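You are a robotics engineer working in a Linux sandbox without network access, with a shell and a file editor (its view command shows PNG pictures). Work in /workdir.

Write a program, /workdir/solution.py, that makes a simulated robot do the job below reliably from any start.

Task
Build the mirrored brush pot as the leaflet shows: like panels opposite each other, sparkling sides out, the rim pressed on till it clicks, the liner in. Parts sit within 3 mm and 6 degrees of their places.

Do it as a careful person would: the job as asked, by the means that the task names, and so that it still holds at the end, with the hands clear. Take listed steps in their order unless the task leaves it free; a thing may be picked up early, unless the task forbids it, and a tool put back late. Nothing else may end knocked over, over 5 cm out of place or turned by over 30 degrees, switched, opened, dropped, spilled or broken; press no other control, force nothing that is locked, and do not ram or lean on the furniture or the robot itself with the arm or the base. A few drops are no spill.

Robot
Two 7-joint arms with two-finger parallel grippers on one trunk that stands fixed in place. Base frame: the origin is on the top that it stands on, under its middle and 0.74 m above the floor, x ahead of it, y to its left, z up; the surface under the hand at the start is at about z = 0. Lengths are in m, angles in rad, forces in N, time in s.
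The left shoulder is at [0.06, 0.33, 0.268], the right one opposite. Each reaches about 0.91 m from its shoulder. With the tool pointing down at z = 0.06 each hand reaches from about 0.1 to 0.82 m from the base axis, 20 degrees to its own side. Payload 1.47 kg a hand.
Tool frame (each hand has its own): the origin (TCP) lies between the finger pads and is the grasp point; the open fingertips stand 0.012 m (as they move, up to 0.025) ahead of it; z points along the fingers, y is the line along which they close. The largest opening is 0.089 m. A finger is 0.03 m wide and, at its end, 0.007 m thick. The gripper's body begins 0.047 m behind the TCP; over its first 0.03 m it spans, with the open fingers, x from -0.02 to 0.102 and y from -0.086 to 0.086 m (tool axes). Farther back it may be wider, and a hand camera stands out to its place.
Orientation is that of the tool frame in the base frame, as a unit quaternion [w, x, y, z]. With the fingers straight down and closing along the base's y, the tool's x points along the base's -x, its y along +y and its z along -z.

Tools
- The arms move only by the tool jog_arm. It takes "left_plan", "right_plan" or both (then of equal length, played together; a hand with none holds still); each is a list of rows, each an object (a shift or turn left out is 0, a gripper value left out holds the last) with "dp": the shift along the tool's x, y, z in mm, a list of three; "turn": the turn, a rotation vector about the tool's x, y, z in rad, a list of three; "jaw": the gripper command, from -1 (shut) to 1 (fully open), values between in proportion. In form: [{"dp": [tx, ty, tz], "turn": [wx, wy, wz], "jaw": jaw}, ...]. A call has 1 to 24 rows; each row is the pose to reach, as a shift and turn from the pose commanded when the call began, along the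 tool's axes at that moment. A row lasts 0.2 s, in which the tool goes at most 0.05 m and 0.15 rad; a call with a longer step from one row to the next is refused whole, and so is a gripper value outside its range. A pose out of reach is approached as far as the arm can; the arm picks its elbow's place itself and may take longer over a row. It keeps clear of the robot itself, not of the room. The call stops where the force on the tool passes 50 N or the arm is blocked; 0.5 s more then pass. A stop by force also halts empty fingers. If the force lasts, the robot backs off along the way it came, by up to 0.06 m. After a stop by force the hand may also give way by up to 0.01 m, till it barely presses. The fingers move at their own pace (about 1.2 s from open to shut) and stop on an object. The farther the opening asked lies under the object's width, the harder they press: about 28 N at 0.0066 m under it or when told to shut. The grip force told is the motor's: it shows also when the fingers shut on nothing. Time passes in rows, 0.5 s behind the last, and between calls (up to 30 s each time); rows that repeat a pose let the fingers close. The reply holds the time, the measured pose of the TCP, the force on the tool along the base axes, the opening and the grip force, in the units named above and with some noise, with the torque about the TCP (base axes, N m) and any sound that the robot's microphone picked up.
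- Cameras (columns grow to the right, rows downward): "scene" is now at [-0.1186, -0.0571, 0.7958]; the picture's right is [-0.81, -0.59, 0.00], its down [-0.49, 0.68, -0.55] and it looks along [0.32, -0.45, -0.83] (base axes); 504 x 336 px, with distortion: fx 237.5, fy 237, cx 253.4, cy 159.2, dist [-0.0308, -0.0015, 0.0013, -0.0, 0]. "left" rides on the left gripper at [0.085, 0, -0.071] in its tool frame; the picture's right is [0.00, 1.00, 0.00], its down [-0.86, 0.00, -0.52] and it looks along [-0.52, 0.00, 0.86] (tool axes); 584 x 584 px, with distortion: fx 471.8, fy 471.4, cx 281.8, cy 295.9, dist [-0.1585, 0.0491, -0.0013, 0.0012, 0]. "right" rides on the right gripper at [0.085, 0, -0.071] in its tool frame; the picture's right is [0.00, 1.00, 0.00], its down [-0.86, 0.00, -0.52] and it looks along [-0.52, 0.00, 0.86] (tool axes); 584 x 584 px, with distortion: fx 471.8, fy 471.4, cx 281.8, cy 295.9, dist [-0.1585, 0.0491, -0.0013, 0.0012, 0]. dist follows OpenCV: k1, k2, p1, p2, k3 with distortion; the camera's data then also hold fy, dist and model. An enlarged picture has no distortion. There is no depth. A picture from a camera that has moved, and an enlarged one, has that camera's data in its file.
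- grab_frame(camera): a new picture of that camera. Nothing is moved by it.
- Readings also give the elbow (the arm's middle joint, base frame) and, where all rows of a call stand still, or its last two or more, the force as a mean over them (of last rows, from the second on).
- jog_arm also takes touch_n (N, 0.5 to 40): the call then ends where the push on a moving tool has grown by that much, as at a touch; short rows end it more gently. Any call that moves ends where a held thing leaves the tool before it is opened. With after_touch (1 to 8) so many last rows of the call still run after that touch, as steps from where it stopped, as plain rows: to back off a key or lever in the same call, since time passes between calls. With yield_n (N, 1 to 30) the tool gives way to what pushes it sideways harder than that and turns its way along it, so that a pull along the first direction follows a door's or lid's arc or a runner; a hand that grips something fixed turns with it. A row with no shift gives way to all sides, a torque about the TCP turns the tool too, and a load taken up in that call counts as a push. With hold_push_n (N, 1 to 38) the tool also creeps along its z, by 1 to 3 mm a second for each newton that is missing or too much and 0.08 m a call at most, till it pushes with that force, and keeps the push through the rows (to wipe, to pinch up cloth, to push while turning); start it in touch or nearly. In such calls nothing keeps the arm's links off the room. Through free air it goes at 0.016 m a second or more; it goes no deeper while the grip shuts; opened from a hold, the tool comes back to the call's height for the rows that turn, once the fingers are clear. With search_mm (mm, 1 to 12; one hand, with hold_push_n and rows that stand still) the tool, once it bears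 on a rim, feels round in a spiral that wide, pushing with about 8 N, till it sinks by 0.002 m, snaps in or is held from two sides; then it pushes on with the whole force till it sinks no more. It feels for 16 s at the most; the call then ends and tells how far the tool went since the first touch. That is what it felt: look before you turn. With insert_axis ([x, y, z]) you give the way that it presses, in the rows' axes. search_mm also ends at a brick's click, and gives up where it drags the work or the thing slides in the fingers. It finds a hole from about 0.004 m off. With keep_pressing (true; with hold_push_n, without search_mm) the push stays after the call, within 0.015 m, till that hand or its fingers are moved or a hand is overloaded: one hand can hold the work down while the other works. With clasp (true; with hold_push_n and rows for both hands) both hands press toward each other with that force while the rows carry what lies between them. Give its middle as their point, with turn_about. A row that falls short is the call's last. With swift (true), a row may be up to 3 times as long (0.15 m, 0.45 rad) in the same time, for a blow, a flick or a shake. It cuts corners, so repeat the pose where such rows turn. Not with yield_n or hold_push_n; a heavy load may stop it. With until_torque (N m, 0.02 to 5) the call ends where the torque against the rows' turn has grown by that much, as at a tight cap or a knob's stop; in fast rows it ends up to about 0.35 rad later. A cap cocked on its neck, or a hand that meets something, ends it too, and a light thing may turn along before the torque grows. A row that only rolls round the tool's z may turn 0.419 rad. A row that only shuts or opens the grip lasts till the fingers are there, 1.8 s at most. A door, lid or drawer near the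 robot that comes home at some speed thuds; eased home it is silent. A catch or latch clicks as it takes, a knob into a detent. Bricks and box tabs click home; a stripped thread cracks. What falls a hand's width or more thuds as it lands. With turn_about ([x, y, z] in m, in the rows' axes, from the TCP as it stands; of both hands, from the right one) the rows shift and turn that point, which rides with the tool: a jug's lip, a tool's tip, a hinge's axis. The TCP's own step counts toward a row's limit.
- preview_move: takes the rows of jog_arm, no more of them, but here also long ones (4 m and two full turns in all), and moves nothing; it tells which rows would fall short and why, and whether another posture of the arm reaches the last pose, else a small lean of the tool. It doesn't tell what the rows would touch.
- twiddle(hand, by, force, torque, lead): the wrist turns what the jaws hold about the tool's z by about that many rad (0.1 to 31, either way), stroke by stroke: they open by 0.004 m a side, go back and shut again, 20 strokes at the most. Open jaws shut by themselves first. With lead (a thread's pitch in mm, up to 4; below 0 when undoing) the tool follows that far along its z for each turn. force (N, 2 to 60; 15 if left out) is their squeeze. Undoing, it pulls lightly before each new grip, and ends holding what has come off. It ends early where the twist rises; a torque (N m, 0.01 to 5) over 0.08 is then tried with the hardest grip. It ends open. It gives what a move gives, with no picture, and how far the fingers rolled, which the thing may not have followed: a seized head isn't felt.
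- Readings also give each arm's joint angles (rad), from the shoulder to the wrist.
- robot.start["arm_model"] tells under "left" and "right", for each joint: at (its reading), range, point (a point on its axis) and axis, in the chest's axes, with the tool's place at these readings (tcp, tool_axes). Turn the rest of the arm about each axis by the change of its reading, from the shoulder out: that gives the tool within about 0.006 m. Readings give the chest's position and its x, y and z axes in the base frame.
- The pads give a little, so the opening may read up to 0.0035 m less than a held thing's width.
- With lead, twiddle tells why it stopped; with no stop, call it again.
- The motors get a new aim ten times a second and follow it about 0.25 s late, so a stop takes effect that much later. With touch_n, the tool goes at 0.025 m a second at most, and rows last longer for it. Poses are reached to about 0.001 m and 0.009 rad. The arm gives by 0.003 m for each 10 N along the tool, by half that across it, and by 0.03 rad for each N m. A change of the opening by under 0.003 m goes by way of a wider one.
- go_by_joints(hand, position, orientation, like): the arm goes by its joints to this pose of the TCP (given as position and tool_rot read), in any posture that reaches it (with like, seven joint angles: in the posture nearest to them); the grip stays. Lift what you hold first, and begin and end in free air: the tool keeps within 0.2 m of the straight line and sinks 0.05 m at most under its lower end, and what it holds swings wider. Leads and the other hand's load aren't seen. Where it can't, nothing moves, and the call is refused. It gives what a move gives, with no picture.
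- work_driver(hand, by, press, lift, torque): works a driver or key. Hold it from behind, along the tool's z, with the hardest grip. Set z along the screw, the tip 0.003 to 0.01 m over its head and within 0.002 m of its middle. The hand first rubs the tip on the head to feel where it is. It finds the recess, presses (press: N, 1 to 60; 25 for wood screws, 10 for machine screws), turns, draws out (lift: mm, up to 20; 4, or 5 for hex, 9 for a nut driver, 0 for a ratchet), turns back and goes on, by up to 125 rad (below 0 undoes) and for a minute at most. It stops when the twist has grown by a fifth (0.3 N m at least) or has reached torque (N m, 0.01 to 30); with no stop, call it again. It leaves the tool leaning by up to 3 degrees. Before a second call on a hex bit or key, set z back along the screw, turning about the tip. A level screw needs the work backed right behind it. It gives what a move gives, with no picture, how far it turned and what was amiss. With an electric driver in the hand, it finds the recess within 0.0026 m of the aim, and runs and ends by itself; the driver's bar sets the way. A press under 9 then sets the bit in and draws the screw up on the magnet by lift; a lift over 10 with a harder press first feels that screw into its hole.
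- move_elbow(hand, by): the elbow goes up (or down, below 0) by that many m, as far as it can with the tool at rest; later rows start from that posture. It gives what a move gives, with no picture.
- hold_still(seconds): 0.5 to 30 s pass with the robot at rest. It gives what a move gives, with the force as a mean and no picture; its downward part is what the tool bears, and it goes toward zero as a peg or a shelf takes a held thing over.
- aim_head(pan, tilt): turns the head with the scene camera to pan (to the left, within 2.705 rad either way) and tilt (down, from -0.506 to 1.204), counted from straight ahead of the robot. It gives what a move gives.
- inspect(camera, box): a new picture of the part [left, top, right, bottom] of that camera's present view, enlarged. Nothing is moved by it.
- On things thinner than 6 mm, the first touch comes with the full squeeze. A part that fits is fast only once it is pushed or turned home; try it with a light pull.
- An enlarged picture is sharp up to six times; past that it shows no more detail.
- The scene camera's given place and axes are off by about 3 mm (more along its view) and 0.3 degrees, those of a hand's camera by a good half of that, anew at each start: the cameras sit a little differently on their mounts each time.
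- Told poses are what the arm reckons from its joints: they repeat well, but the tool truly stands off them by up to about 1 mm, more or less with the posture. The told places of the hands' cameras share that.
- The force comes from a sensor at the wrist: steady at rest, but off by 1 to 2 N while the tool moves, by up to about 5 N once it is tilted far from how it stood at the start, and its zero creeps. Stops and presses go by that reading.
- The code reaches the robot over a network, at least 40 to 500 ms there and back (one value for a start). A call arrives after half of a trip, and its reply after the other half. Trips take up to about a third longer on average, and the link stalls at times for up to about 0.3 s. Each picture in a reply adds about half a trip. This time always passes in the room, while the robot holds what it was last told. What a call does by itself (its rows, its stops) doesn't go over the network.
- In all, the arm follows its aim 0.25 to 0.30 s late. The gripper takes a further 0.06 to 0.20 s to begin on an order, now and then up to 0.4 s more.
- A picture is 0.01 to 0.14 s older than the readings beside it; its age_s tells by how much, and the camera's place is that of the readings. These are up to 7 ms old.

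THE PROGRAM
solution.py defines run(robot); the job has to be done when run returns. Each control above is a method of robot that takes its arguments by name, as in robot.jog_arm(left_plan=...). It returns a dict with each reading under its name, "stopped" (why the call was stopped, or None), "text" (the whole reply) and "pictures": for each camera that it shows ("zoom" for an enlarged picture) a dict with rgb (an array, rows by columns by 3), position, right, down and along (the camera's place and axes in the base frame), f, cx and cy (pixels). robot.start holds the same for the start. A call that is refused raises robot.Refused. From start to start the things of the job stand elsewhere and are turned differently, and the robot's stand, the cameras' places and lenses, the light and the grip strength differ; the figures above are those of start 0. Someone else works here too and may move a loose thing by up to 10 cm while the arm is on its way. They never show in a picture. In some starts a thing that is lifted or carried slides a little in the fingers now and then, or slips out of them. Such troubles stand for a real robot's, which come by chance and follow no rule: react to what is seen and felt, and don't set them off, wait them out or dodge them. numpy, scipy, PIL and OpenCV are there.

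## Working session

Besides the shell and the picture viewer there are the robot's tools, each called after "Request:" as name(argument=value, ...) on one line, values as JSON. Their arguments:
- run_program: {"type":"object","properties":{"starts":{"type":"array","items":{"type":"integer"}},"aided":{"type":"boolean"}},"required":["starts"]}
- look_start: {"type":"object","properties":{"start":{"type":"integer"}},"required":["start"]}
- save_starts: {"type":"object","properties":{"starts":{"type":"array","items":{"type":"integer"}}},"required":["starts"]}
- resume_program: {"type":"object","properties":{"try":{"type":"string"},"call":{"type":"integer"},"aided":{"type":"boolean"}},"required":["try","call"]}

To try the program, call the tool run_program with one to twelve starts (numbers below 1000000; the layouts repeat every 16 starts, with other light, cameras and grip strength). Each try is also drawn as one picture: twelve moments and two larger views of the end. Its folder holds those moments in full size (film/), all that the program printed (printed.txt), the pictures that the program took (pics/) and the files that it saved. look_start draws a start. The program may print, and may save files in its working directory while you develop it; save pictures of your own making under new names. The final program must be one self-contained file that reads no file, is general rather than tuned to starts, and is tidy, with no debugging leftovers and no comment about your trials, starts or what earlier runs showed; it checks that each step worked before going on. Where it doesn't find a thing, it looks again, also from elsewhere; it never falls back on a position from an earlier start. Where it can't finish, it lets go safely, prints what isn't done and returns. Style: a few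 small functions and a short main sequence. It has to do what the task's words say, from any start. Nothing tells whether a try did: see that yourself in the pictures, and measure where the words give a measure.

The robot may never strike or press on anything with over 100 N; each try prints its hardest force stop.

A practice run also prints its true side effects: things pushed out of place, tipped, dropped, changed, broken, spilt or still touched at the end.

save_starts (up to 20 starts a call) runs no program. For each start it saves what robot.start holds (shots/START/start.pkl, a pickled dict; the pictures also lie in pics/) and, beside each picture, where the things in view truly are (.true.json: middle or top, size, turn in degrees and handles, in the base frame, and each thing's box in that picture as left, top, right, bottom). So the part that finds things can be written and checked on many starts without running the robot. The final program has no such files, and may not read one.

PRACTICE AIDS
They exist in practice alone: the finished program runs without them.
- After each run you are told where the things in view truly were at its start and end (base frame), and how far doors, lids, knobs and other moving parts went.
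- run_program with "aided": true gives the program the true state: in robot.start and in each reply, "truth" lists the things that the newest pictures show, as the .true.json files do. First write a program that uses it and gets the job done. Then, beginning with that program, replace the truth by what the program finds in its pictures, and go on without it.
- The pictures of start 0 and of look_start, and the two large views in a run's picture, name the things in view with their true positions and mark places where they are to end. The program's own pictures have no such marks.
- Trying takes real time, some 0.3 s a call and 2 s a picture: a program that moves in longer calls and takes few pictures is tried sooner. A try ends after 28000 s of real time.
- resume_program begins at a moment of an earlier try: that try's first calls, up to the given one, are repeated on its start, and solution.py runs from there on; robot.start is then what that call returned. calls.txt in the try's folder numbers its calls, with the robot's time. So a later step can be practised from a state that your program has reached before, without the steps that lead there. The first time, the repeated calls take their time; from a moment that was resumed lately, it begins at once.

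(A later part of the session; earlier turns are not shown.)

```bash
cd /workdir && wc -l src/*.py && cat src/a_geom.py src/b_vision.py
```

```text
  225 src/a_geom.py
  279 src/b_vision.py
  159 src/c_arm.py
  186 src/d_bench.py
  128 src/e_handle.py
  120 src/f_stray.py
  127 src/g_main.py
 1224 total
"""Builds the mirrored brush pot with the right arm, guided by its hand camera, touch and sound.

Poses are 4x4 matrices in the base frame. A thing's frame lies in the middle of the face it stands on.
"""
import re
from collections import namedtuple
from contextlib import suppress
from copy import copy
from functools import cache
from itertools import product

import cv2
import numpy as np
from scipy.optimize import linear_sum_assignment
from scipy.spatial import ConvexHull, cKDTree
from scipy.spatial.transform import Rotation

MM = 0.001
QUARTER = np.pi / 2


class Trouble(Exception):
    """A step did not work out."""


class Lost(Exception):
    """There is no way to go on."""


# ---------------------------------------------------------------- poses

def pose(x=0., y=0., z=0., yaw=0., pitch=0., roll=0.):
    T = np.eye(4)
    T[:3, :3] = Rotation.from_euler('ZYX', [yaw, pitch, roll]).as_matrix()
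    T[:3, 3] = x, y, z
    return T


def from_vector(v):
    """The pose of a shift and a rotation vector."""
    T = np.eye(4)
    T[:3, :3] = Rotation.from_rotvec(v[3:]).as_matrix()
    T[:3, 3] = v[:3]
    return T


def to_vector(T):
    return np.r_[T[:3, 3], Rotation.from_matrix(T[:3, :3]).as_rotvec()]


def inv(T):
    return np.linalg.inv(T)


def apply(T, points):
    return np.asarray(points) @ T[:3, :3].T + T[:3, 3]


def drawn_back(tool, by):
    return tool @ pose(z=-by)


def turned(T, count):
    return [pose(yaw=2 * np.pi * k / count) @ T for k in range(count)]


def settled(T):
    """The pose set flat on the table, if it nearly is."""
    return pose(*T[:2, 3], 0, yaw_of(T)) if T[2, 3] < 6 * MM and T[2, 2] > 0.998 else T


def raised(T, by):
    return pose(z=by) @ T


def yaw_of(T):
    return np.arctan2(T[1, 0], T[0, 0])


def wrap(angle):
    return (angle + np.pi) % (2 * np.pi) - np.pi


def norm(v):
    return np.linalg.norm(v, axis=-1)


def thinned(points, step):
    return points[np.unique(np.round(points / step), axis=0, return_index=True)[1]]


# ---------------------------------------------------------------- shapes (sizes in mm)

def rectangle(wide, deep, x=0, y=0):
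    return np.array([(-1, -1), (1, -1), (1, 1), (-1, 1)]) * (wide / 2, deep / 2) + (x, y)


def circle(radius):
    angles = np.arange(48) * np.pi / 24
    return radius * np.c_[np.cos(angles), np.sin(angles)]


def loop(outline, z):
    corners = [(x, y, z) for x, y in outline]
    return list(zip(corners, corners[1:] + corners[:1]))


def prism(outline, low, high):
    return loop(outline, low) + loop(outline, high) + [((x, y, low), (x, y, high)) for x, y in outline]


def sample(edges, least):
    """Points along edges, with the edges' directions."""
    points, ways = [], []
    for a, b in np.array(edges, float):
        count = max(least, round(norm(b - a) / 2))
        points += [a + (b - a) * (k + 0.5) / count for k in range(count)]
        ways += [(b - a) / norm(b - a)] * count
    return np.array(points) * MM, np.array(ways)


class Shape:
    """The edges that a camera can see of a thing, and the convex solids that it is made of."""

    def __init__(self, name, edges, solids, period=QUARTER, least=4):
        self.name, self.period = name, period
        self.points, self.ways = sample(edges, least)
        corners = [np.reshape(solid, (-1, 3)) * MM for solid in solids]
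        self.solids = [np.unique(ConvexHull(c).equations.round(6), axis=0) for c in corners]
        self.top = self.points[:, 2].max()
        self.middle = np.array([0, 0, self.points[:, 2].min() + self.top]) / 2

    def hides(self, eye, points):
        """Which points (in the thing's frame) lie behind it, seen from the eye."""
        hidden = np.zeros(len(points), bool)
        for planes in self.solids:
            height = planes[:, :3] @ eye + planes[:, 3] + 0.05 * MM
            slope = (points - eye) @ planes[:, :3].T + 1e-12
            at = -height / slope
            hidden |= np.where(slope < 0, at, 0).max(1).clip(0) < np.where(slope > 0, at, 1).min(1).clip(None, 1)
        return hidden

    def distance(self, points):
        """About how far each point lies outside the thing."""
        return np.min([(points @ planes[:, :3].T + planes[:, 3]).max(-1) for planes in self.solids], 0)


def placed(T, things):
    return [(shape, T @ inner) for shape, inner in things]


def joined(things):
    """One shape made of (shape, pose) pairs."""
    whole = copy(things[0][0])
    whole.points = np.vstack([apply(T, shape.points) for shape, T in things])
    whole.ways = np.vstack([shape.ways @ T[:3, :3].T for shape, T in things])
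    whole.solids = [planes @ inv(T) for shape, T in things for planes in shape.solids]
    whole.top = whole.points[:, 2].max()
    return whole


SIGNS = [(-1, -1), (1, -1), (1, 1), (-1, 1)]
POST_SECTION = [(-8, -8), (8, -8), (8, -2.5), (4, -2.5), (4, 2.5), (8, 2.5),
                (8, 8), (2.5, 8), (2.5, 4), (-2.5, 4), (-2.5, 8), (-8, 8)]
POST_CORE = rectangle(12, 12, -2, -2)
POST_LIPS = [rectangle(4, 5.5, 6, -5.25), rectangle(5.5, 4, -5.25, 6), rectangle(5.5, 5.5, 5.25, 5.25)]
TENON = prism(rectangle(8, 8), -8.5, 118.5) + loop(rectangle(5.6, 5.6), -11) + loop(rectangle(5.6, 5.6), 121)
PANEL_EDGES = prism(rectangle(62, 4), 4, 104) + loop(rectangle(58, 2.4), 0) + loop(rectangle(58, 2.4), 108)


def block(name, wide, deep, high, holes=()):
    body = prism(rectangle(wide, deep), 0, high)
    return Shape(name, body + [edge for hole in holes for edge in loop(hole, high)], [body],
                 period=QUARTER if wide == deep else np.pi)


FOOT = block('foot', 116, 116, 24, [rectangle(8.8, 8.8, 36 * i, 36 * j) for i, j in SIGNS])
POST_BLOCK = block('post block', 104, 104, 24)
PANEL_BLOCK = block('panel block', 178, 90, 34)
POST = Shape('post',
             [((x, y, 2), (x, y, 108)) for x, y in POST_SECTION] + loop(POST_CORE, 0) + loop(POST_CORE, 110) + TENON,
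             [TENON, prism(POST_CORE, 0, 110)] + [prism(lip, 2, 108) for lip in POST_LIPS])
GROOVE = Shape('groove', [((8, y, 25), (8, y, 105)) for y in (-2.5, 2.5)], [prism(rectangle(16, 16), 0, 110)])
PANEL = Shape('panel', PANEL_EDGES, [PANEL_EDGES], least=8)
RIM = Shape('rim', prism(rectangle(94, 94), 0, 13) + prism(rectangle(56.7, 56.7), 0, 13),
            [prism(bar, 0, 13) for side in (-37.7, 37.7)
             for bar in (rectangle(94, 18.6, 0, side), rectangle(18.6, 94, side, 0))])
RIM_SOCKETS = Shape('sockets', [edge for i, j in SIGNS for edge in loop(rectangle(8.8, 8.8, 36 * i, 36 * j), 0)],
                    [prism(rectangle(94, 94), 0, 13)], least=8)
LINER_MOUTH = Shape('mouth', loop(circle(25.45), 136), [prism(circle(26.95), 0, 136)], least=2)
LINER = Shape('liner', loop(circle(26.95), 0) + loop(circle(26.95), 136) + loop(circle(25.45), 136),
              [prism(circle(26.95), 0, 136)], period=0.01, least=2)
FINGER_SOLIDS = [prism(rectangle(31, 9, 0, 4.3), -42, 0.5), prism(rectangle(20, 16, 0, 8), -45, -6),
                 loop(rectangle(30, 16, 0, 16), -28) + loop(rectangle(36, 60, 0, 30), -75)]
FINGER = Shape('finger', FINGER_SOLIDS[0], FINGER_SOLIDS)
PALM_SOLIDS = [prism(rectangle(127, 50, 43.5), -100, -47), prism(rectangle(90, 130), -150, -75),
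               prism(rectangle(90, 90), -290, -150)]  # camera, gripper body and wrist
PALM = Shape('palm', PALM_SOLIDS[0] + PALM_SOLIDS[1], PALM_SOLIDS)


def fingertip(opening):
    """How far the fingertips stand ahead of the TCP."""
    return np.interp(opening, [0, 0.03, 0.055, 0.07, 0.089], [0.025, 0.0245, 0.022, 0.0185, 0.012])


def fingers(tool, opening):
    return [(FINGER, tool @ pose(yaw=side) @ pose(0, opening / 2, fingertip(opening))) for side in (0, np.pi)]


def coarse(shape):
    """The shape with fewer points, for quick tests."""
    shape = copy(shape)
    shape.points = thinned(shape.points, 4 * MM)
    return shape


@cache
def hand(opening):
    return coarse(joined([(PALM, pose())] + fingers(pose(), opening)))


def clearance(tool, opening, shape):
    """The gap between the hand and a shape, in whose frame the tool's pose is given."""
    return min(hand(opening).distance(apply(inv(tool), shape.points)).min(),
               shape.distance(apply(tool, hand(opening).points)).min())


# ---------------------------------------------------------------- pictures

COLOURS = {  # bounds on log(red / green) and log(green / blue), with the table as grey
    'stone': ((-0.12, -0.2), (0.03, -0.03)), 'wood': ((0.12, 0.1), (0.32, 0.36)),
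    'gold': ((-0.1, 0.37), (0.6, 3)), 'teal': ((-3, -0.3), (-0.3, 0.2))}


def colour_ratios(rgb):
    return -np.diff(np.log(cv2.GaussianBlur(rgb.astype(np.float32), (0, 0), 1.5) + 8), axis=2)


def has_colour(ratios, colour):
    low, high = COLOURS[colour]
    return ((ratios > low) & (ratios < high)).all(-1)


def edge_field(rgb, blur=1.):
    """Per pixel a vector: its length tells how surely an edge is there, its angle is twice that of its normal."""
    smooth = cv2.GaussianBlur(np.log(rgb.astype(np.float32) + 40), (0, 0), blur)
    gx, gy = (cv2.Sobel(smooth, -1, *order, scale=1 / 8) for order in ((1, 0), (0, 1)))
    energy = (gx * gx + gy * gy).sum(2, keepdims=True)
    noise = max(np.median(energy[energy > 0]), np.float32(5e-6))
    return np.stack([(gx * gx - gy * gy).sum(2), 2 * (gx * gy).sum(2)], -1) / (energy + 8 * noise)


def doubled(normals):
    x, y = normals.T
    return np.c_[x * x - y * y, 2 * x * y]


def lookup(image, pixels):
    return cv2.remap(image, np.ascontiguousarray(pixels, np.float32), None, cv2.INTER_LINEAR)


def told_camera(data):
    T = np.eye(4)
    T[:3] = np.stack([data[key] for key in ('right', 'down', 'along', 'position')], 1)
    return from_vector(to_vector(T))


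def project(lens, camera, points):
    x, y, depth = np.moveaxis(apply(inv(camera), points), -1, 0)
    x, y = (np.clip(c / np.maximum(depth, MM), -1.5, 1.5) for c in (x, y))
    k1, k2, p1, p2, k3 = lens.get('dist', np.zeros(5))
    r2 = x * x + y * y
    k = 1 + r2 * (k1 + r2 * (k2 + r2 * k3))
    x, y = x * k + 2 * p1 * x * y + p2 * (r2 + 2 * x * x), y * k + 2 * p2 * x * y + p1 * (r2 + 2 * y * y)
    return np.stack([lens['f'] * x + lens['cx'], lens.get('fy', lens['f']) * y + lens['cy']], -1)


class Picture:
    """A picture with its camera's pose and the (shape, pose) pairs that may stand in its view."""

    def __init__(self, data, camera, in_view=()):
        self.data, self.rgb, self.camera, self.in_view = data, data['rgb'], camera, list(in_view)
        self.field = edge_field(self.rgb)
        self.smooth = cv2.GaussianBlur(self.rgb.astype(np.float32), (0, 0), 1.)

    def behind(self, things):
        """The same picture, with more things that may stand in its view."""
        picture = copy(self)
        picture.in_view = self.in_view + things
        return picture

    def project(self, points):
        return project(self.data, self.camera, points)

    def covers(self, pixels):
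        return ((pixels > 4) & (pixels < np.array(self.rgb.shape[1::-1]) - 5)).all(-1)

    def sees(self, points, things):
        seen = self.covers(self.project(points))
        for shape, T in things:
            seen[seen] = ~shape.hides(apply(inv(T), self.camera[:3, 3]), apply(inv(T), points[seen]))
        return seen

    def outline(self, shape, T):
        """A thing's visible edge points: their pixels, their normals, and how they move as the thing is moved."""
        seen = self.sees(apply(T, shape.points), [(shape, T)] + self.in_view)
        points = shape.points[seen]
        pixels = self.project(apply(T, points))
        way = self.project(apply(T, points + 0.1 * MM * shape.ways[seen])) - pixels
        motion = [self.project(apply(T @ from_vector(nudge), points)) - pixels for nudge in 1e-5 * np.eye(6)]
        return pixels, way[:, ::-1] * (1, -1) / (norm(way)[:, None] + 1e-12), np.stack(motion, -1) / 1e-5

    def nearest_edges(self, pixels, normals, reach):
        """How far along each normal the strongest edge lies, in pixels, and how well it runs the right way."""
        steps = np.arange(-reach - 1, reach + 1.1, 0.5)
        profile = lookup(self.smooth, pixels[:, None] + steps[:, None] * normals[:, None])
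        slope = norm(profile[:, 2:] - profile[:, :-2])
        peak = slope[:, 1:-1].argmax(1)
        a, b, c = (slope[np.arange(len(peak)), peak + k] for k in range(3))
        offset = steps[peak + 2] + np.clip(0.25 * (c - a) / np.maximum(2 * b - a - c, 1e-6), -0.5, 0.5)
        agreement = (lookup(self.field, (pixels + offset[:, None] * normals)[None])[0] * doubled(normals)).sum(1)
        return offset, agreement.clip(0) * (b >= np.maximum(a, c))


class Pictures(Picture):
    """Several pictures that count as one."""

    def __init__(self, pictures):
        self.pictures = pictures
        self.field, self.smooth = np.vstack([p.field for p in pictures]), np.vstack([p.smooth for p in pictures])

    def outline(self, shape, T):
        pixels, normals, motion = zip(*[picture.outline(shape, T) for picture in self.pictures])
        tops = np.cumsum([0] + [len(picture.rgb) for picture in self.pictures])
        return np.vstack([p + (0, top) for p, top in zip(pixels, tops)]), np.vstack(normals), np.vstack(motion)


def candidates(shape, colour, pictures):
    """Likely poses of a thing that stands on the table, best first, by the outline and colour of its top."""
    step = 2.5 * MM
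    x, y = np.meshgrid(np.arange(-0.16, 0.64, step), np.arange(-1.06, 0.26, step))
    evidence, views = 0, 0
    for picture in pictures:
        plane = np.stack([x, y, np.full_like(x, shape.top)], -1)
        seen = picture.sees(plane.reshape(-1, 3), picture.in_view).reshape(*x.shape, 1)
        ratios, pixels = colour_ratios(picture.rgb), picture.project(plane)
        tinted = has_colour(lookup(ratios - np.median(ratios, (0, 1)), pixels), colour)
        evidence += np.dstack([edge_field(lookup(picture.smooth, pixels), 0.6), tinted]) * seen
        views += seen
    evidence = (evidence / np.maximum(views, 1.2)).astype(np.float32)
    half = int(norm(shape.points[:, :2]).max() / step) + 2
    yaws = np.arange(0, shape.period, np.radians(3))
    scores = [cv2.matchTemplate(evidence, stencil(shape, yaw, half, step), cv2.TM_CCORR) for yaw in yaws]
    best, turn, found = np.max(scores, 0), np.argmax(scores, 0), []
    for _ in range(3):
        _, score, _, (i, j) = cv2.minMaxLoc(best)
        found.append((score, pose(x[0, i + half], y[j + half, 0], 0, yaws[turn[j, i]])))
        cv2.circle(best, (i, j), 16, -1, -1)
    return found


def stencil(shape, yaw, half, step):
    """What a thing's top looks like in plan: two layers for its edges and one for its area."""
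    layers = np.zeros((2 * half + 1, 2 * half + 1, 3), np.float32)
    on_top = shape.points[:, 2] > shape.top - 0.01 * MM
    cells = np.round(apply(pose(yaw=yaw), shape.points[on_top])[:, :2] / step).astype(int) + half
    layers[cells[:, 1], cells[:, 0], :2] = -doubled(apply(pose(yaw=yaw), shape.ways[on_top])[:, :2])
    layers /= len(np.unique(cells, axis=0))
    below = np.array([(i, j, -1) for j, i in product(range(-half, half + 1), repeat=2)]) * step
    area = shape.hides(np.array([0, 0, 99.]), apply(pose(yaw=-yaw), below)).reshape(layers.shape[:2])
    layers[..., 2] = 0.6 * area / area.sum()
    return layers


def search(shape, T, picture, span):
    """The pose within span (shifts and turns in the thing's frame) whose edges agree best with the picture."""
    axes = np.diag(span)[span > 0]
    for _ in range(8):
        pixels, normals, motion = (a[::len(a) // 400 + 1] for a in picture.outline(shape, T))
        if len(pixels) < 10 or not len(axes):
            break
        share, travel, mix = np.linalg.svd(np.einsum('ni,nik->nk', normals, motion) @ axes.T, full_matrices=False)
        axes, travel, step = mix @ axes, 0.6 * travel * np.abs(share).max(0), 0.7
        while np.prod(2 * np.round(travel / step) + 1) > 12000:
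            step *= 1.15
        counts = np.round(travel / step).astype(int)
        moves = np.array(list(product(*[np.arange(-n, n + 1) / max(n, 1) for n in counts]))) @ axes
        places = pixels + np.einsum('nik,mk->mni', motion, moves, optimize=True)
        field = cv2.GaussianBlur(picture.field, (0, 0), step / 2)
        T = T @ from_vector(moves[np.argmax(lookup(field, places).reshape(len(moves), -1) @ doubled(normals).ravel())])
        axes = axes * np.minimum(3 / np.maximum(counts, 1), 0.8)[:, None]
        if step < 1:
            break
    return T


def stand_alone(pixels, normals):
    """Which edge points have no second edge so near that the two blur into one."""
    gaps = pixels[:, None] - pixels
    across = np.abs(np.einsum('mni,mi->mn', gaps, normals))
    return ~((norm(gaps) < 6) & (across > 0.6) & (across < 3.5) & (np.abs(normals @ normals.T) > 0.95)).any(1)


def fit(shape, guess, picture, span, slack):
    """A thing's pose and how well its edges are seen there (0 to 1).

    It is searched for within span of the guess; in the ways not searched it may stray by about slack.
    """
    T, spread, score = search(shape, guess, picture, span), np.maximum(span, slack), 0.
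    for reach in (3, 2, 1.5, 1.5, 1):
        pixels, normals, motion = (a[::len(a) // 900 + 1] for a in picture.outline(shape, T))
        if len(pixels) < 10:
            return T, 0.
        offset, agreement = picture.nearest_edges(pixels, normals, reach)
        trust = np.where(stand_alone(pixels, normals), TRUST, TRUST / 10) / len(pixels)
        weight = trust * agreement ** 2 / (1 + (3 * offset / reach) ** 2)
        J = np.einsum('ni,nik->nk', normals, motion)
        change = np.linalg.solve(J.T * weight @ J + np.diag(spread ** -2.),
                                 J.T * weight @ offset - to_vector(inv(guess) @ T) / spread ** 2)
        T, score = T @ from_vector(change), agreement.mean()
    return T, score


def leeway(x=0., y=0., z=0., roll=0., pitch=0., yaw=0.):
    """Shifts in mm and turns in degrees as a vector."""
    return np.r_[np.array([x, y, z]) * MM, np.radians([roll, pitch, yaw])]


TRUST = 30
HELD = leeway(1, 1, 1, 0.3, 0.2, 0.5)
LEVEL = leeway(0.3, 0.3, 0.7, 0.15, 0.15, 0.3)
ROUGH = leeway(3, 3, 3, 4, 4, 10)


def best_fit(shape, guesses, picture, span, slack):
    return max((fit(shape, guess, picture, span, slack) for guess in guesses), key=lambda result: result[1])


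# ---------------------------------------------------------------- things that lie anyhow

def edge_cloud(pictures):
    """The points in space that the edges in the first picture stand for, by where the other pictures agree."""
    first, heights = pictures[0], np.arange(-0.006, 0.19, 0.0012)

    def rays(pixels):
        slopes = (pixels - (first.data['cx'], first.data['cy'])) / first.data['f']
        ways = np.c_[slopes, np.ones(len(pixels))] @ first.camera[:3, :3].T
        return first.camera[:3, 3] + (heights - first.camera[2, 3])[:, None, None] * ways / ways[:, 2:]

    def mismatch(detail):
        return cv2.blur(cv2.absdiff(detail, details[0]), (5, 5))[rows, columns].sum(1)

    lights = [np.log(picture.smooth + 40) - np.log(39) for picture in pictures]
    details = [np.uint8(128 + 127 * np.tanh(8 * (light - cv2.GaussianBlur(light, (0, 0), 2.5)))) for light in lights]
    rows, columns = np.nonzero(cv2.Canny(np.uint8(120 * lights[0]), 12, 24))
    size = first.rgb.shape[1::-1]
    corners = np.float32((rectangle(0.6, 0.6) + 0.5) * size)
    costs = [[mismatch(cv2.warpPerspective(detail, cv2.findHomography(picture.project(plane), corners)[0], size))
              for picture, detail in zip(pictures[1:], details[1:])] for plane in rays(corners)]
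    cost = (np.array(costs) / mismatch(np.full_like(details[0], 128)).clip(1)).clip(0, 1).mean(1)
    best = cost.argmin(0)
    rival = np.where(np.abs(heights[:, None] - heights[best]) > 0.008, cost, 1).min(0)
    sure = cost.min(0) < np.minimum(0.6, rival - 0.1)
    return rays(np.c_[columns, rows][sure])[best[sure], np.arange(sure.sum())]


def without_leaflet(cloud):
    """The cloud without its one large sloping plane, if it has any."""
    a, b, c = cloud[np.random.default_rng(0).integers(len(cloud), size=(3, 500))]
    normals = np.cross(b - a, c - a)
    normals /= norm(normals)[:, None] + 1e-12
    on_plane = (np.abs(cloud @ normals.T - (a * normals).sum(1)) < 7 * MM) & (abs(abs(normals[:, 2]) - 0.55) < 0.3)
    leaflet = on_plane[:, on_plane.sum(0).argmax()]
    return cloud[~leaflet] if leaflet.sum() > 400 and norm(cloud[leaflet].std(0)) > 0.055 else cloud


def snuggle(shape, T, cloud):
    """Draws a shape from a rough pose onto a cloud of edge points. Gives the pose and how well it fits there."""
    own = cKDTree(shape.points)
    for reach in np.geomspace(0.03, 0.003, 14):
        near = apply(inv(T), cloud.data[cloud.query_ball_point(apply(T, shape.middle), 0.085)])
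        (gaps, theirs), (offs, mine) = cloud.query(apply(T, shape.points)), own.query(near)
        a, b = np.vstack([shape.points, shape.points[mine]]), np.vstack([apply(inv(T), cloud.data[theirs]), near])
        weight = np.hstack([(1 + (d / reach) ** 2) ** -2 / (len(d) + 1) for d in (gaps, offs)])
        here, there = np.average(a, 0, weight), np.average(b, 0, weight)
        turn = Rotation.align_vectors(b - there + (a - here) / 100, a - here, weight)[0].as_rotvec()
        T = T @ from_vector(np.r_[here + 1.5 * (there - here), 1.5 * turn]) @ pose(*-here)
    beside = abs(shape.distance(near) - 8 * MM) < 4 * MM
    return T, min((gaps < 3 * MM).sum(), (offs < 3 * MM).sum()) - beside.sum()


def likely_poses(shape, cloud):
    """The poses in which a shape fits a cloud of edge points best, at three different places."""
    cloud = without_leaflet(cloud) if len(cloud) > 400 else cloud
    if len(cloud) < 20:
        return []
    shape, tree, found = coarse(shape), cKDTree(cloud), []
    middles = thinned(np.array([cloud[near].mean(0) for near in tree.query_ball_point(cloud, 0.07)]), 0.03)
    starts = np.c_[np.resize(middles, (700, 3)), Rotation.random(700, random_state=0).as_rotvec()]
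    tries = [snuggle(shape, from_vector(start) @ pose(*-shape.middle), tree) for start in starts]
    for T, score in sorted(tries, key=lambda result: -result[1]):
        if score > 10 and all(norm(apply(T - other, shape.middle)) > 0.02 for other in found):
            found.append(T)
    return found[:3]
```

```bash
cd /workdir && cat src/c_arm.py src/d_bench.py
```

```text
# ---------------------------------------------------------------- the arm

FLIP = pose(roll=np.pi)
WIDE_OPEN, SHUT = 0.089, 0.0015
TRAVEL_HEIGHT = 0.32
HIGH_TRAVEL = 0.47  # clears what the other hand holds
HAND = MM * np.array([(0, 0, -247, 65), (0, 0, -150, 45), (70, 0, -80, 40), (0, -20, -60, 45), (0, 20, -60, 45),
                      (0, -18, 12, 16), (0, 18, 12, 16)])  # wrist, body, camera, knuckles and fingers as balls
COLUMN_RADIUS, SHOULDER_HEIGHT, UPPER_ARM, FOREARM, WRIST_OFFSET = 0.065, 0.268, 0.298, 0.351, 0.076


def angle_between(a, b, opposite):
    """The angle between two sides of a triangle."""
    return np.arccos((a * a + b * b - opposite * opposite) / (2 * a * b))


def downward(x=0., y=0., z=0., heading=0., lean=0.):
    """A pose of the tool with the fingers down, the camera toward heading and the wrist leaning that way."""
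    return pose(x, y, z, heading, lean) @ FLIP


class Arm:
    def __init__(self, robot, hand):
        self.robot, self.hand = robot, hand
        self.base = pose(0.06, 0.33 if hand == 'left' else -0.33)
        self.other, self.sounds = None, []
        self.load = []  # what it holds, as (shape, pose in the tool's frame)
        self.read(robot.start)
        self.aim = self.lost_at = self.tool
        self.lens = robot.grab_frame(camera=hand)['pictures'][hand]
        self.mount, self.mount_error = inv(self.tool) @ told_camera(self.lens), np.eye(4)

    def read(self, reply):
        self.tool = pose(*reply[self.hand + '_position'])
        self.tool[:3, :3] = Rotation.from_quat(np.roll(reply[self.hand + '_tool_rot'], -1)).as_matrix()
        self.opening = reply[self.hand + '_opening']
        self.sounds += re.findall(r'\w+', str(reply.get('heard', '')))

    def follow(self, aim, reply):
        """Keeps track of the commanded pose, from which rows count, and of the load. Tells if nothing was touched."""
        self.read(reply)
        error, stopped = to_vector(inv(aim) @ self.tool), reply['stopped'] or ''
        lost = stopped or norm(error[:3]) > 2 * MM or norm(error[3:]) > 0.015
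        self.aim = self.tool if lost else aim @ from_vector(0.3 * error)
        if self.load and ('left the tool' in stopped or self.opening < SHUT):
            self.load, self.lost_at, self.other.lost_at = [], self.tool, self.tool
            raise Trouble('it slipped out of the fingers')
        if stopped and 'as much as was asked' not in stopped:
            raise Trouble(stopped)
        return not stopped

    def polar(self, T):
        """A tool pose as bearing, radius and height from the arm's column, and the tool's twist, lean and roll."""
        T = inv(self.base) @ T @ FLIP
        bearing = np.arctan2(T[1, 3], T[0, 3])
        heading, lean, roll = Rotation.from_matrix(T[:3, :3]).as_euler('ZYX')
        return np.array([bearing, norm(T[:2, 3]), T[2, 3], wrap(heading - bearing), lean, roll])

    def from_polar(self, bearing, radius, height, twist=0., lean=0., roll=0.):
        return self.base @ pose(yaw=bearing) @ pose(radius, 0, height, twist, lean, roll) @ FLIP

    def ease(self, T):
        """How well a tool pose suits the arm: the reach to spare in m, less for a leaning, twisted or far hand."""
        radii = norm(apply(inv(self.base) @ T, HAND[:, :3])[:, :2])
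        shoulder = apply(inv(T) @ self.base, (0, 0, SHOULDER_HEIGHT))
        fold = np.hypot(norm(shoulder[:2]) - WRIST_OFFSET, shoulder[2] - HAND[0, 2]) - 0.104
        spare = min(0.03, 1.5 * fold, *(radii - HAND[:, 3] - COLUMN_RADIUS))
        return (spare + 3 * min(spare - 0.005, 0) - 0.02 * np.arccos(min(-T[2, 2], 1))
                - 0.15 * max(abs(self.polar(T)[3]) - 2.6, 0) ** 2 - 0.05 * max(radii.max() - 0.35, 0))

    def jog(self, path, opening=None, **options):
        """Leads the tool through the poses. Tells whether it got there without a touch."""
        jaw = {} if opening is None or self.load else {'jaw': 2 * opening / WIDE_OPEN - 1}
        for first in range(0, len(path), 24):
            steps = [to_vector(inv(self.aim) @ T) for T in path[first:first + 24]]
            rows = [dict(dp=list(step[:3] / MM), turn=list(step[3:]), **jaw) for step in steps]
            reply = self.robot.jog_arm(**{self.hand + '_plan': rows}, **options)
            if not self.follow(self.aim @ from_vector(steps[-1]), reply):
                return False
        return True

    def move(self, T, stride=0.04, **options):
        """Goes straight to a pose."""
        whole = to_vector(inv(self.aim) @ T)
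        count = min(24, int(max(norm(whole[:3]) / stride, norm(whole[3:]) / 0.12)) + 1)
        return self.jog([self.aim @ from_vector(whole * (k + 1) / count) for k in range(count)], **options)

    def posture(self, T):
        """Rough joint angles for a tool pose, with the elbow high over the table."""
        x, y, z = apply(inv(self.base) @ T, HAND[0, :3])
        bearing, pointing = np.arctan2(y, x), np.arcsin(T[:2, 2] @ (x, y) / np.hypot(x, y) * 0.999)
        out, up = np.hypot(x, y) - WRIST_OFFSET * np.cos(pointing), z - WRIST_OFFSET * np.sin(pointing) - SHOULDER_HEIGHT
        reach = np.clip(np.hypot(out, up), 0.06, 0.64)
        shoulder = np.arctan2(out, up) - angle_between(UPPER_ARM, reach, FOREARM) - 0.177
        elbow = np.pi - angle_between(UPPER_ARM, FOREARM, reach) + 0.4
        *_, sine, cosine = Rotation.from_matrix((pose(yaw=-bearing) @ T @ FLIP)[:3, :3]).as_quat()
        twist = 2 * np.arctan2(sine, cosine)
        first, last = (bearing, wrap(-twist)) if self.hand == 'right' else (-bearing, wrap(twist - np.pi))
        return [first, shoulder, 0., elbow, 0., np.pi - shoulder - elbow - pointing, last]

    def swing(self, T):
        """Goes to a pose by the joints, which keeps the elbow from sinking toward the table."""
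        rotation = np.roll(Rotation.from_matrix(T[:3, :3]).as_quat(), 1)
        self.follow(T, self.robot.go_by_joints(hand=self.hand, position=list(T[:3, 3]), orientation=list(rotation),
                                               like=self.posture(T)))

    def stretched(self, T):
        """The pose moved out to where the arm is not folded tight."""
        bearing, radius, *rest = self.polar(T)
        return self.from_polar(bearing, np.clip(radius, 0.28, 0.45), *rest)

    def travel(self, T, opening=None, height=TRAVEL_HEIGHT):
        """Goes to a pose over the top of everything, round the arm's column."""
        height = HIGH_TRAVEL if self.other.load else height
        if norm(T[:2, 3] - self.aim[:2, 3]) > 0.015 or norm(to_vector(inv(self.aim) @ T)[3:]) > 0.2:
            if self.aim[2, 3] < height - 0.01:
                self.move(raised(self.aim, height - self.aim[2, 3]))
            aloft = raised(T, max(height - T[2, 3], 0))
            try:
                self.swing(aloft)
            except self.robot.Refused:
                self.move(self.stretched(self.aim))
                self.swing(self.stretched(aloft))
                self.move(aloft)
        if opening and abs(opening - self.opening) > 2 * MM:
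            self.grip(opening)
        self.move(T)

    def grip(self, opening):
        self.jog([self.aim], opening)

    def close_on(self, grasp, width, play=2.5 * MM):
        """Feels its way to a grasp along the fingers, and shuts them on something of that width."""
        self.move(drawn_back(grasp, norm(grasp[:3, 3] - self.aim[:3, 3]) - 0.015))
        self.move(grasp, touch_n=5)
        if norm(self.tool[:3, 3] - grasp[:3, 3]) > 1.2 * play:
            raise Trouble('the fingers met something on their way')
        self.grip(0)
        if abs(self.opening - width) > play or self.opening < SHUT:
            raise Trouble('the fingers missed the part')

    def let_go(self, retreat=0.07):
        self.load = []
        self.grip(min(self.opening + 0.015, WIDE_OPEN))
        self.move(drawn_back(self.aim, retreat), 0.015)

    def look(self, points=None):
        """A picture from the hand camera, enlarged to the points if there are any."""
        if points is None:
            data = self.robot.grab_frame(camera=self.hand)['pictures'][self.hand]
        else:
            pixels, size = project(self.lens, self.tool @ self.mount, points), np.array(self.lens['rgb'].shape[1::-1])
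            half = min(np.ptp(pixels, axis=0).max() / 2 + 24, size.min() / 2)
            middle = np.clip((pixels.min(0) + pixels.max(0)) / 2, half, size - half)
            box = [int(v) for v in np.r_[middle - half, middle + half]]
            data = self.robot.inspect(camera=self.hand, box=box)['pictures']['zoom']
        return Picture(data, told_camera(data) @ self.mount_error, fingers(self.tool, self.opening))


# ---------------------------------------------------------------- the parts

def grips(count, *places):
    """Tool poses in a part's frame, upright and leaning, in count turns about the part."""
    return [raised(grip, 0.009 * lean) for place in places for lean in (0, 0.18, 0.35)
            for grip in turned(downward(*place, lean=lean), count)]


# stand: what it waits in; spots: its places on the foot; depth: how far it goes in; width: where it is gripped
Kind = namedtuple('Kind', 'name shape stand spots depth grips width')
SIDES = turned(pose(0, -0.036, 0.024), 4)
POSTS = Kind('post', POST, POST_BLOCK, turned(pose(-0.036, -0.036, 0.024), 4), 0.011, grips(4, (0, 0, 0.106)), 0.016)
MIRRORS = Kind('mirror panel', PANEL, PANEL_BLOCK, SIDES[0::2], 0.121, grips(2, (0, 0, 0.1)), 0.004)
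GLITTERS = MIRRORS._replace(name='glitter panel', spots=SIDES[1::2])
RIMS = Kind('rim', RIM, RIM, turned(pose(z=0.134), 4), 0.011, grips(4, (0, -0.0375, 0.027), (0, 0.0375, 0.027)), 0.019)
LINERS = Kind('liner', LINER, LINER, turned(pose(z=0.024), 4), 0.124, grips(12, (0, 0, 0.136)), 0.054)
UNSORTED = {POST_BLOCK: [(copy(POSTS), pose(0.029 * i, 0.029 * j, 0.024)) for i, j in SIGNS],
            PANEL_BLOCK: [(copy(MIRRORS), pose(0.047 * i, 0.026 * j, 0.01)) for i, j in SIGNS],
            POST: [(copy(POSTS), pose())], PANEL: [(copy(MIRRORS), pose())]}  # a lone part is its own stand
STANDS = {FOOT: 'stone', PANEL_BLOCK: 'wood', POST_BLOCK: 'wood', RIM: 'gold', LINER: 'teal'}
SEEN = 0.4


def groove(picture, post):
    """How clearly a groove shows on the face toward the post's x."""
    pixels, normals, _ = picture.outline(GROOVE, post)
    return picture.nearest_edges(pixels, normals, 3)[1].mean() if len(pixels) > 40 else 0.


def sparkle(picture, panel):
    """How speckled the upper half of a panel looks, and its colour."""
    x, z = np.meshgrid(np.arange(-24, 24, 0.5), np.arange(55, 95, 0.5))
    patch = lookup(picture.rgb, picture.project(apply(panel, np.stack([x, 0 * x, z], -1) * MM)))
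    light = np.log(patch.mean(2) + 8)
    grain = cv2.GaussianBlur(light, (0, 0), 1.2) - cv2.GaussianBlur(light, (0, 0), 4)
    return np.median(np.abs(grain)), np.median(colour_ratios(patch), (0, 1))


def post_at(place, views):
    """The post that stands at a place, if any, with its grooves toward x and y."""
    ways = [place @ turn for turn in turned(pose(), 4)]
    faces = np.array([max(groove(picture, stand @ way) for picture, stand in views) for way in ways])
    pairs = faces + np.roll(faces, -1)
    _log('grooves', faces * 100)
    return [(POSTS, ways[pairs.argmax()])] if pairs.max() > 0.7 else []


def panel_at(place, views, grey):
    """The panel that stands at a place, if any, with its dull side toward y."""
    grains, tints = zip(*[sparkle(picture, stand @ place) for picture, stand in views])
    front = np.argmax(grains)
    kind = GLITTERS if has_colour(tints[front] - grey, 'gold') else MIRRORS
    _log('sparkle', np.array(grains) * 1000, (tints[front] - grey) * 100)
    return [(kind, place @ pose(yaw=np.pi * front))] if max(grains) > max(0.015, 1.5 * min(grains)) else []


# ---------------------------------------------------------------- finding things

class Bench:
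    """Where the things stand, and which parts are in the blocks and on the foot."""

    def __init__(self, robot):
        self.arm, self.helper = Arm(robot, 'right'), Arm(robot, 'left')
        self.arm.other, self.helper.other = self.helper, self.arm
        self.where, self.grey = {}, None
        self.parts = {FOOT: [], RIM: [(RIMS, pose())], LINER: [(LINERS, pose())], **UNSORTED}

    def contents(self, stand):
        return [(kind.shape, T) for kind, T in self.parts[stand] if kind.shape is not stand]

    def whole(self, stand):
        return joined([(stand, pose())] + self.contents(stand))

    def things(self, without=None):
        stands = [(self.whole(stand), T) for stand, T in self.where.items() if stand is not without]
        return stands + [(hand(round(self.helper.opening, 3)), self.helper.tool)]

    def stock(self, stand, kind):
        return [T for other, T in self.parts[stand] if other is kind and stand in self.where]

    def forget(self, stand):
        self.where.pop(stand, None)
        self.parts[stand] = UNSORTED.get(stand, self.parts[stand])

    def take_out(self, stand, place):
        if self.contents(stand):
            self.parts[stand] = [(kind, T) for kind, T in self.parts[stand] if T is not place]
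        else:
            self.forget(stand)

    def view(self, frames, distance):
        """Brings the camera to look at a frame's origin down its z: the first frame that suits the arm."""
        cameras = turned(downward(z=distance), 12) @ inv(self.arm.mount)
        tools = [max(T @ cameras, key=self.arm.ease) for T in frames]
        self.arm.travel(max(tools, key=lambda T: min(self.arm.ease(T), 0.015)), WIDE_OPEN)

    def view_aslant(self, point, heading):
        frames = [pose(*point, heading + aside, slant) for slant in (0.5, 0.35) for aside in (0, 0.3, -0.3)]
        self.view(frames, 0.35 - point[2] / 4)

    def look_round(self, point, distance, slant, span):
        """Five pictures of what lies within span of a point: from above, and from a little to each side."""
        self.view([pose(*point)], distance)
        above, pictures = pose(*-point) @ self.arm.aim, []
        for pitch, roll in (0, 0), (slant, 0), (0, slant), (-slant, 0), (0, -slant):
            self.arm.move(pose(*point, 0, pitch, roll) @ above)
            pictures.append(self.arm.look(point + span * np.c_[circle(1), np.zeros(48)]).behind(self.things()))
        return pictures

    def locate(self, stand, tilt=0):
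        """Measures a thing anew from where the hand is, and gives the picture. It may have tilted by some degrees."""
        guess, span, slack = self.where[stand], leeway(12, 12, 5, yaw=7), LEVEL + leeway(roll=tilt, pitch=tilt)
        picture = self.arm.look(apply(guess, self.whole(stand).points))
        view = picture.behind(self.things(without=stand) + placed(self.arm.tool, self.arm.load))
        T, score = fit(stand, guess, view.behind(placed(guess, self.contents(stand))), span, slack)
        if stand is FOOT:
            with_parts = fit(self.whole(FOOT), guess, view, span, slack)
            T, score = with_parts if with_parts[1] > min(score - 0.2, 0.55) else (T, score)
        if score < (SEEN if stand in STANDS else SEEN / 2):
            self.forget(stand)
            raise Trouble('the %s is not where it was' % stand.name)
        self.where[stand] = T
        return picture

    def confirm(self, stand, guess):
        """Has a close look at where a thing seems to stand."""
        self.view([raised(guess, stand.top)], 0.42 - stand.top)
        self.where[stand] = guess
        with suppress(Trouble):
            picture = self.locate(stand)
            if stand is FOOT:
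                turns = self.where[FOOT] @ turned(pose(), 4)
                self.where[FOOT] = best_fit(self.whole(FOOT), turns, picture, leeway(2, 2, 2), LEVEL)[0]

    def survey(self, wanted):
        """Looks over the table for the wanted things, from other places again if some are not found."""
        for radius, height, shift in (0.3, 0.42, 0), (0.36, 0.48, -0.35), (0.25, 0.42, 0.35):
            if all(stand in self.where for stand in wanted):
                return
            pictures = []
            for bearing in np.radians([-80, -35, 10, 55]):
                self.arm.travel(self.arm.from_polar(bearing + shift, radius, height, 0, -0.45), WIDE_OPEN)
                pictures.append(self.arm.look())
            self.grey = np.median([colour_ratios(picture.rgb) for picture in pictures], (0, 1, 2))
            for stand in (stand for stand in wanted if stand not in self.where):
                for score, guess in candidates(stand, STANDS[stand], pictures):
                    free = all(norm(guess[:3, 3] - T[:3, 3]) > 0.07 for T in self.where.values())
                    if score > 0.6 and free and stand not in self.where:
                        self.confirm(stand, guess)

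    def find(self, stand):
        self.survey([stand])
        if stand not in self.where:
            raise Trouble('the %s was not found' % stand.name)
        return self.where[stand]

    def calibrate(self):
        """Finds how the camera truly sits on the hand, from three views of the foot."""
        arm, turns, places = self.arm, [], []
        bearing, radius = arm.polar(self.find(FOOT) @ FLIP)[:2]
        for twist in 1.7, 0, -1.7:
            arm.travel(arm.from_polar(bearing, max(radius, 0.17), 0.22, twist), height=0.22)
            turns.append(np.c_[-self.locate(FOOT).camera[:3, :3], np.eye(3)[:, :2]])
            places.append(self.where[FOOT][:3, 3])
        arm.mount_error = pose(*np.linalg.lstsq(np.vstack(turns), np.hstack(places), rcond=None)[0][:3])

    def take_stock(self, stand):
        """Looks from two opposite sides which posts or panels a stand holds, and which way they face."""
        self.parts[stand], views, posts = UNSORTED[stand], [], stand in (POST, POST_BLOCK)
        heading, bearing = yaw_of(self.where[stand]) - QUARTER, self.arm.polar(self.where[stand] @ FLIP)[0]
        if posts:
            heading = min(heading + np.array([-0.5, 0.5]) * QUARTER, key=lambda angle: abs(np.cos(angle - bearing)))
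        for side in heading, heading + np.pi:
            self.view_aslant(apply(self.where[stand], (0, 0, 0.075)), side)
            views.append((self.locate(stand, 0 if stand in STANDS else 3), self.where[stand]))
        self.parts[stand] = [part for _, place in UNSORTED[stand]
                             for part in (post_at(place, views) if posts else panel_at(place, views, self.grey))]

    def ease(self, stand, grasps):
        """How well each of the tool poses in a thing's frame suits the arm and keeps clear of the other things."""
        others = cKDTree(joined(self.things(without=stand)).points)
        tools = [self.where[stand] @ grasp for grasp in grasps]
        gaps = [(others.query(apply(T, HAND[:, :3]))[0] - HAND[:, 3]).min() for T in tools]
        return [self.arm.ease(T) + min(gap - 0.015, 0) for T, gap in zip(tools, gaps)]
```

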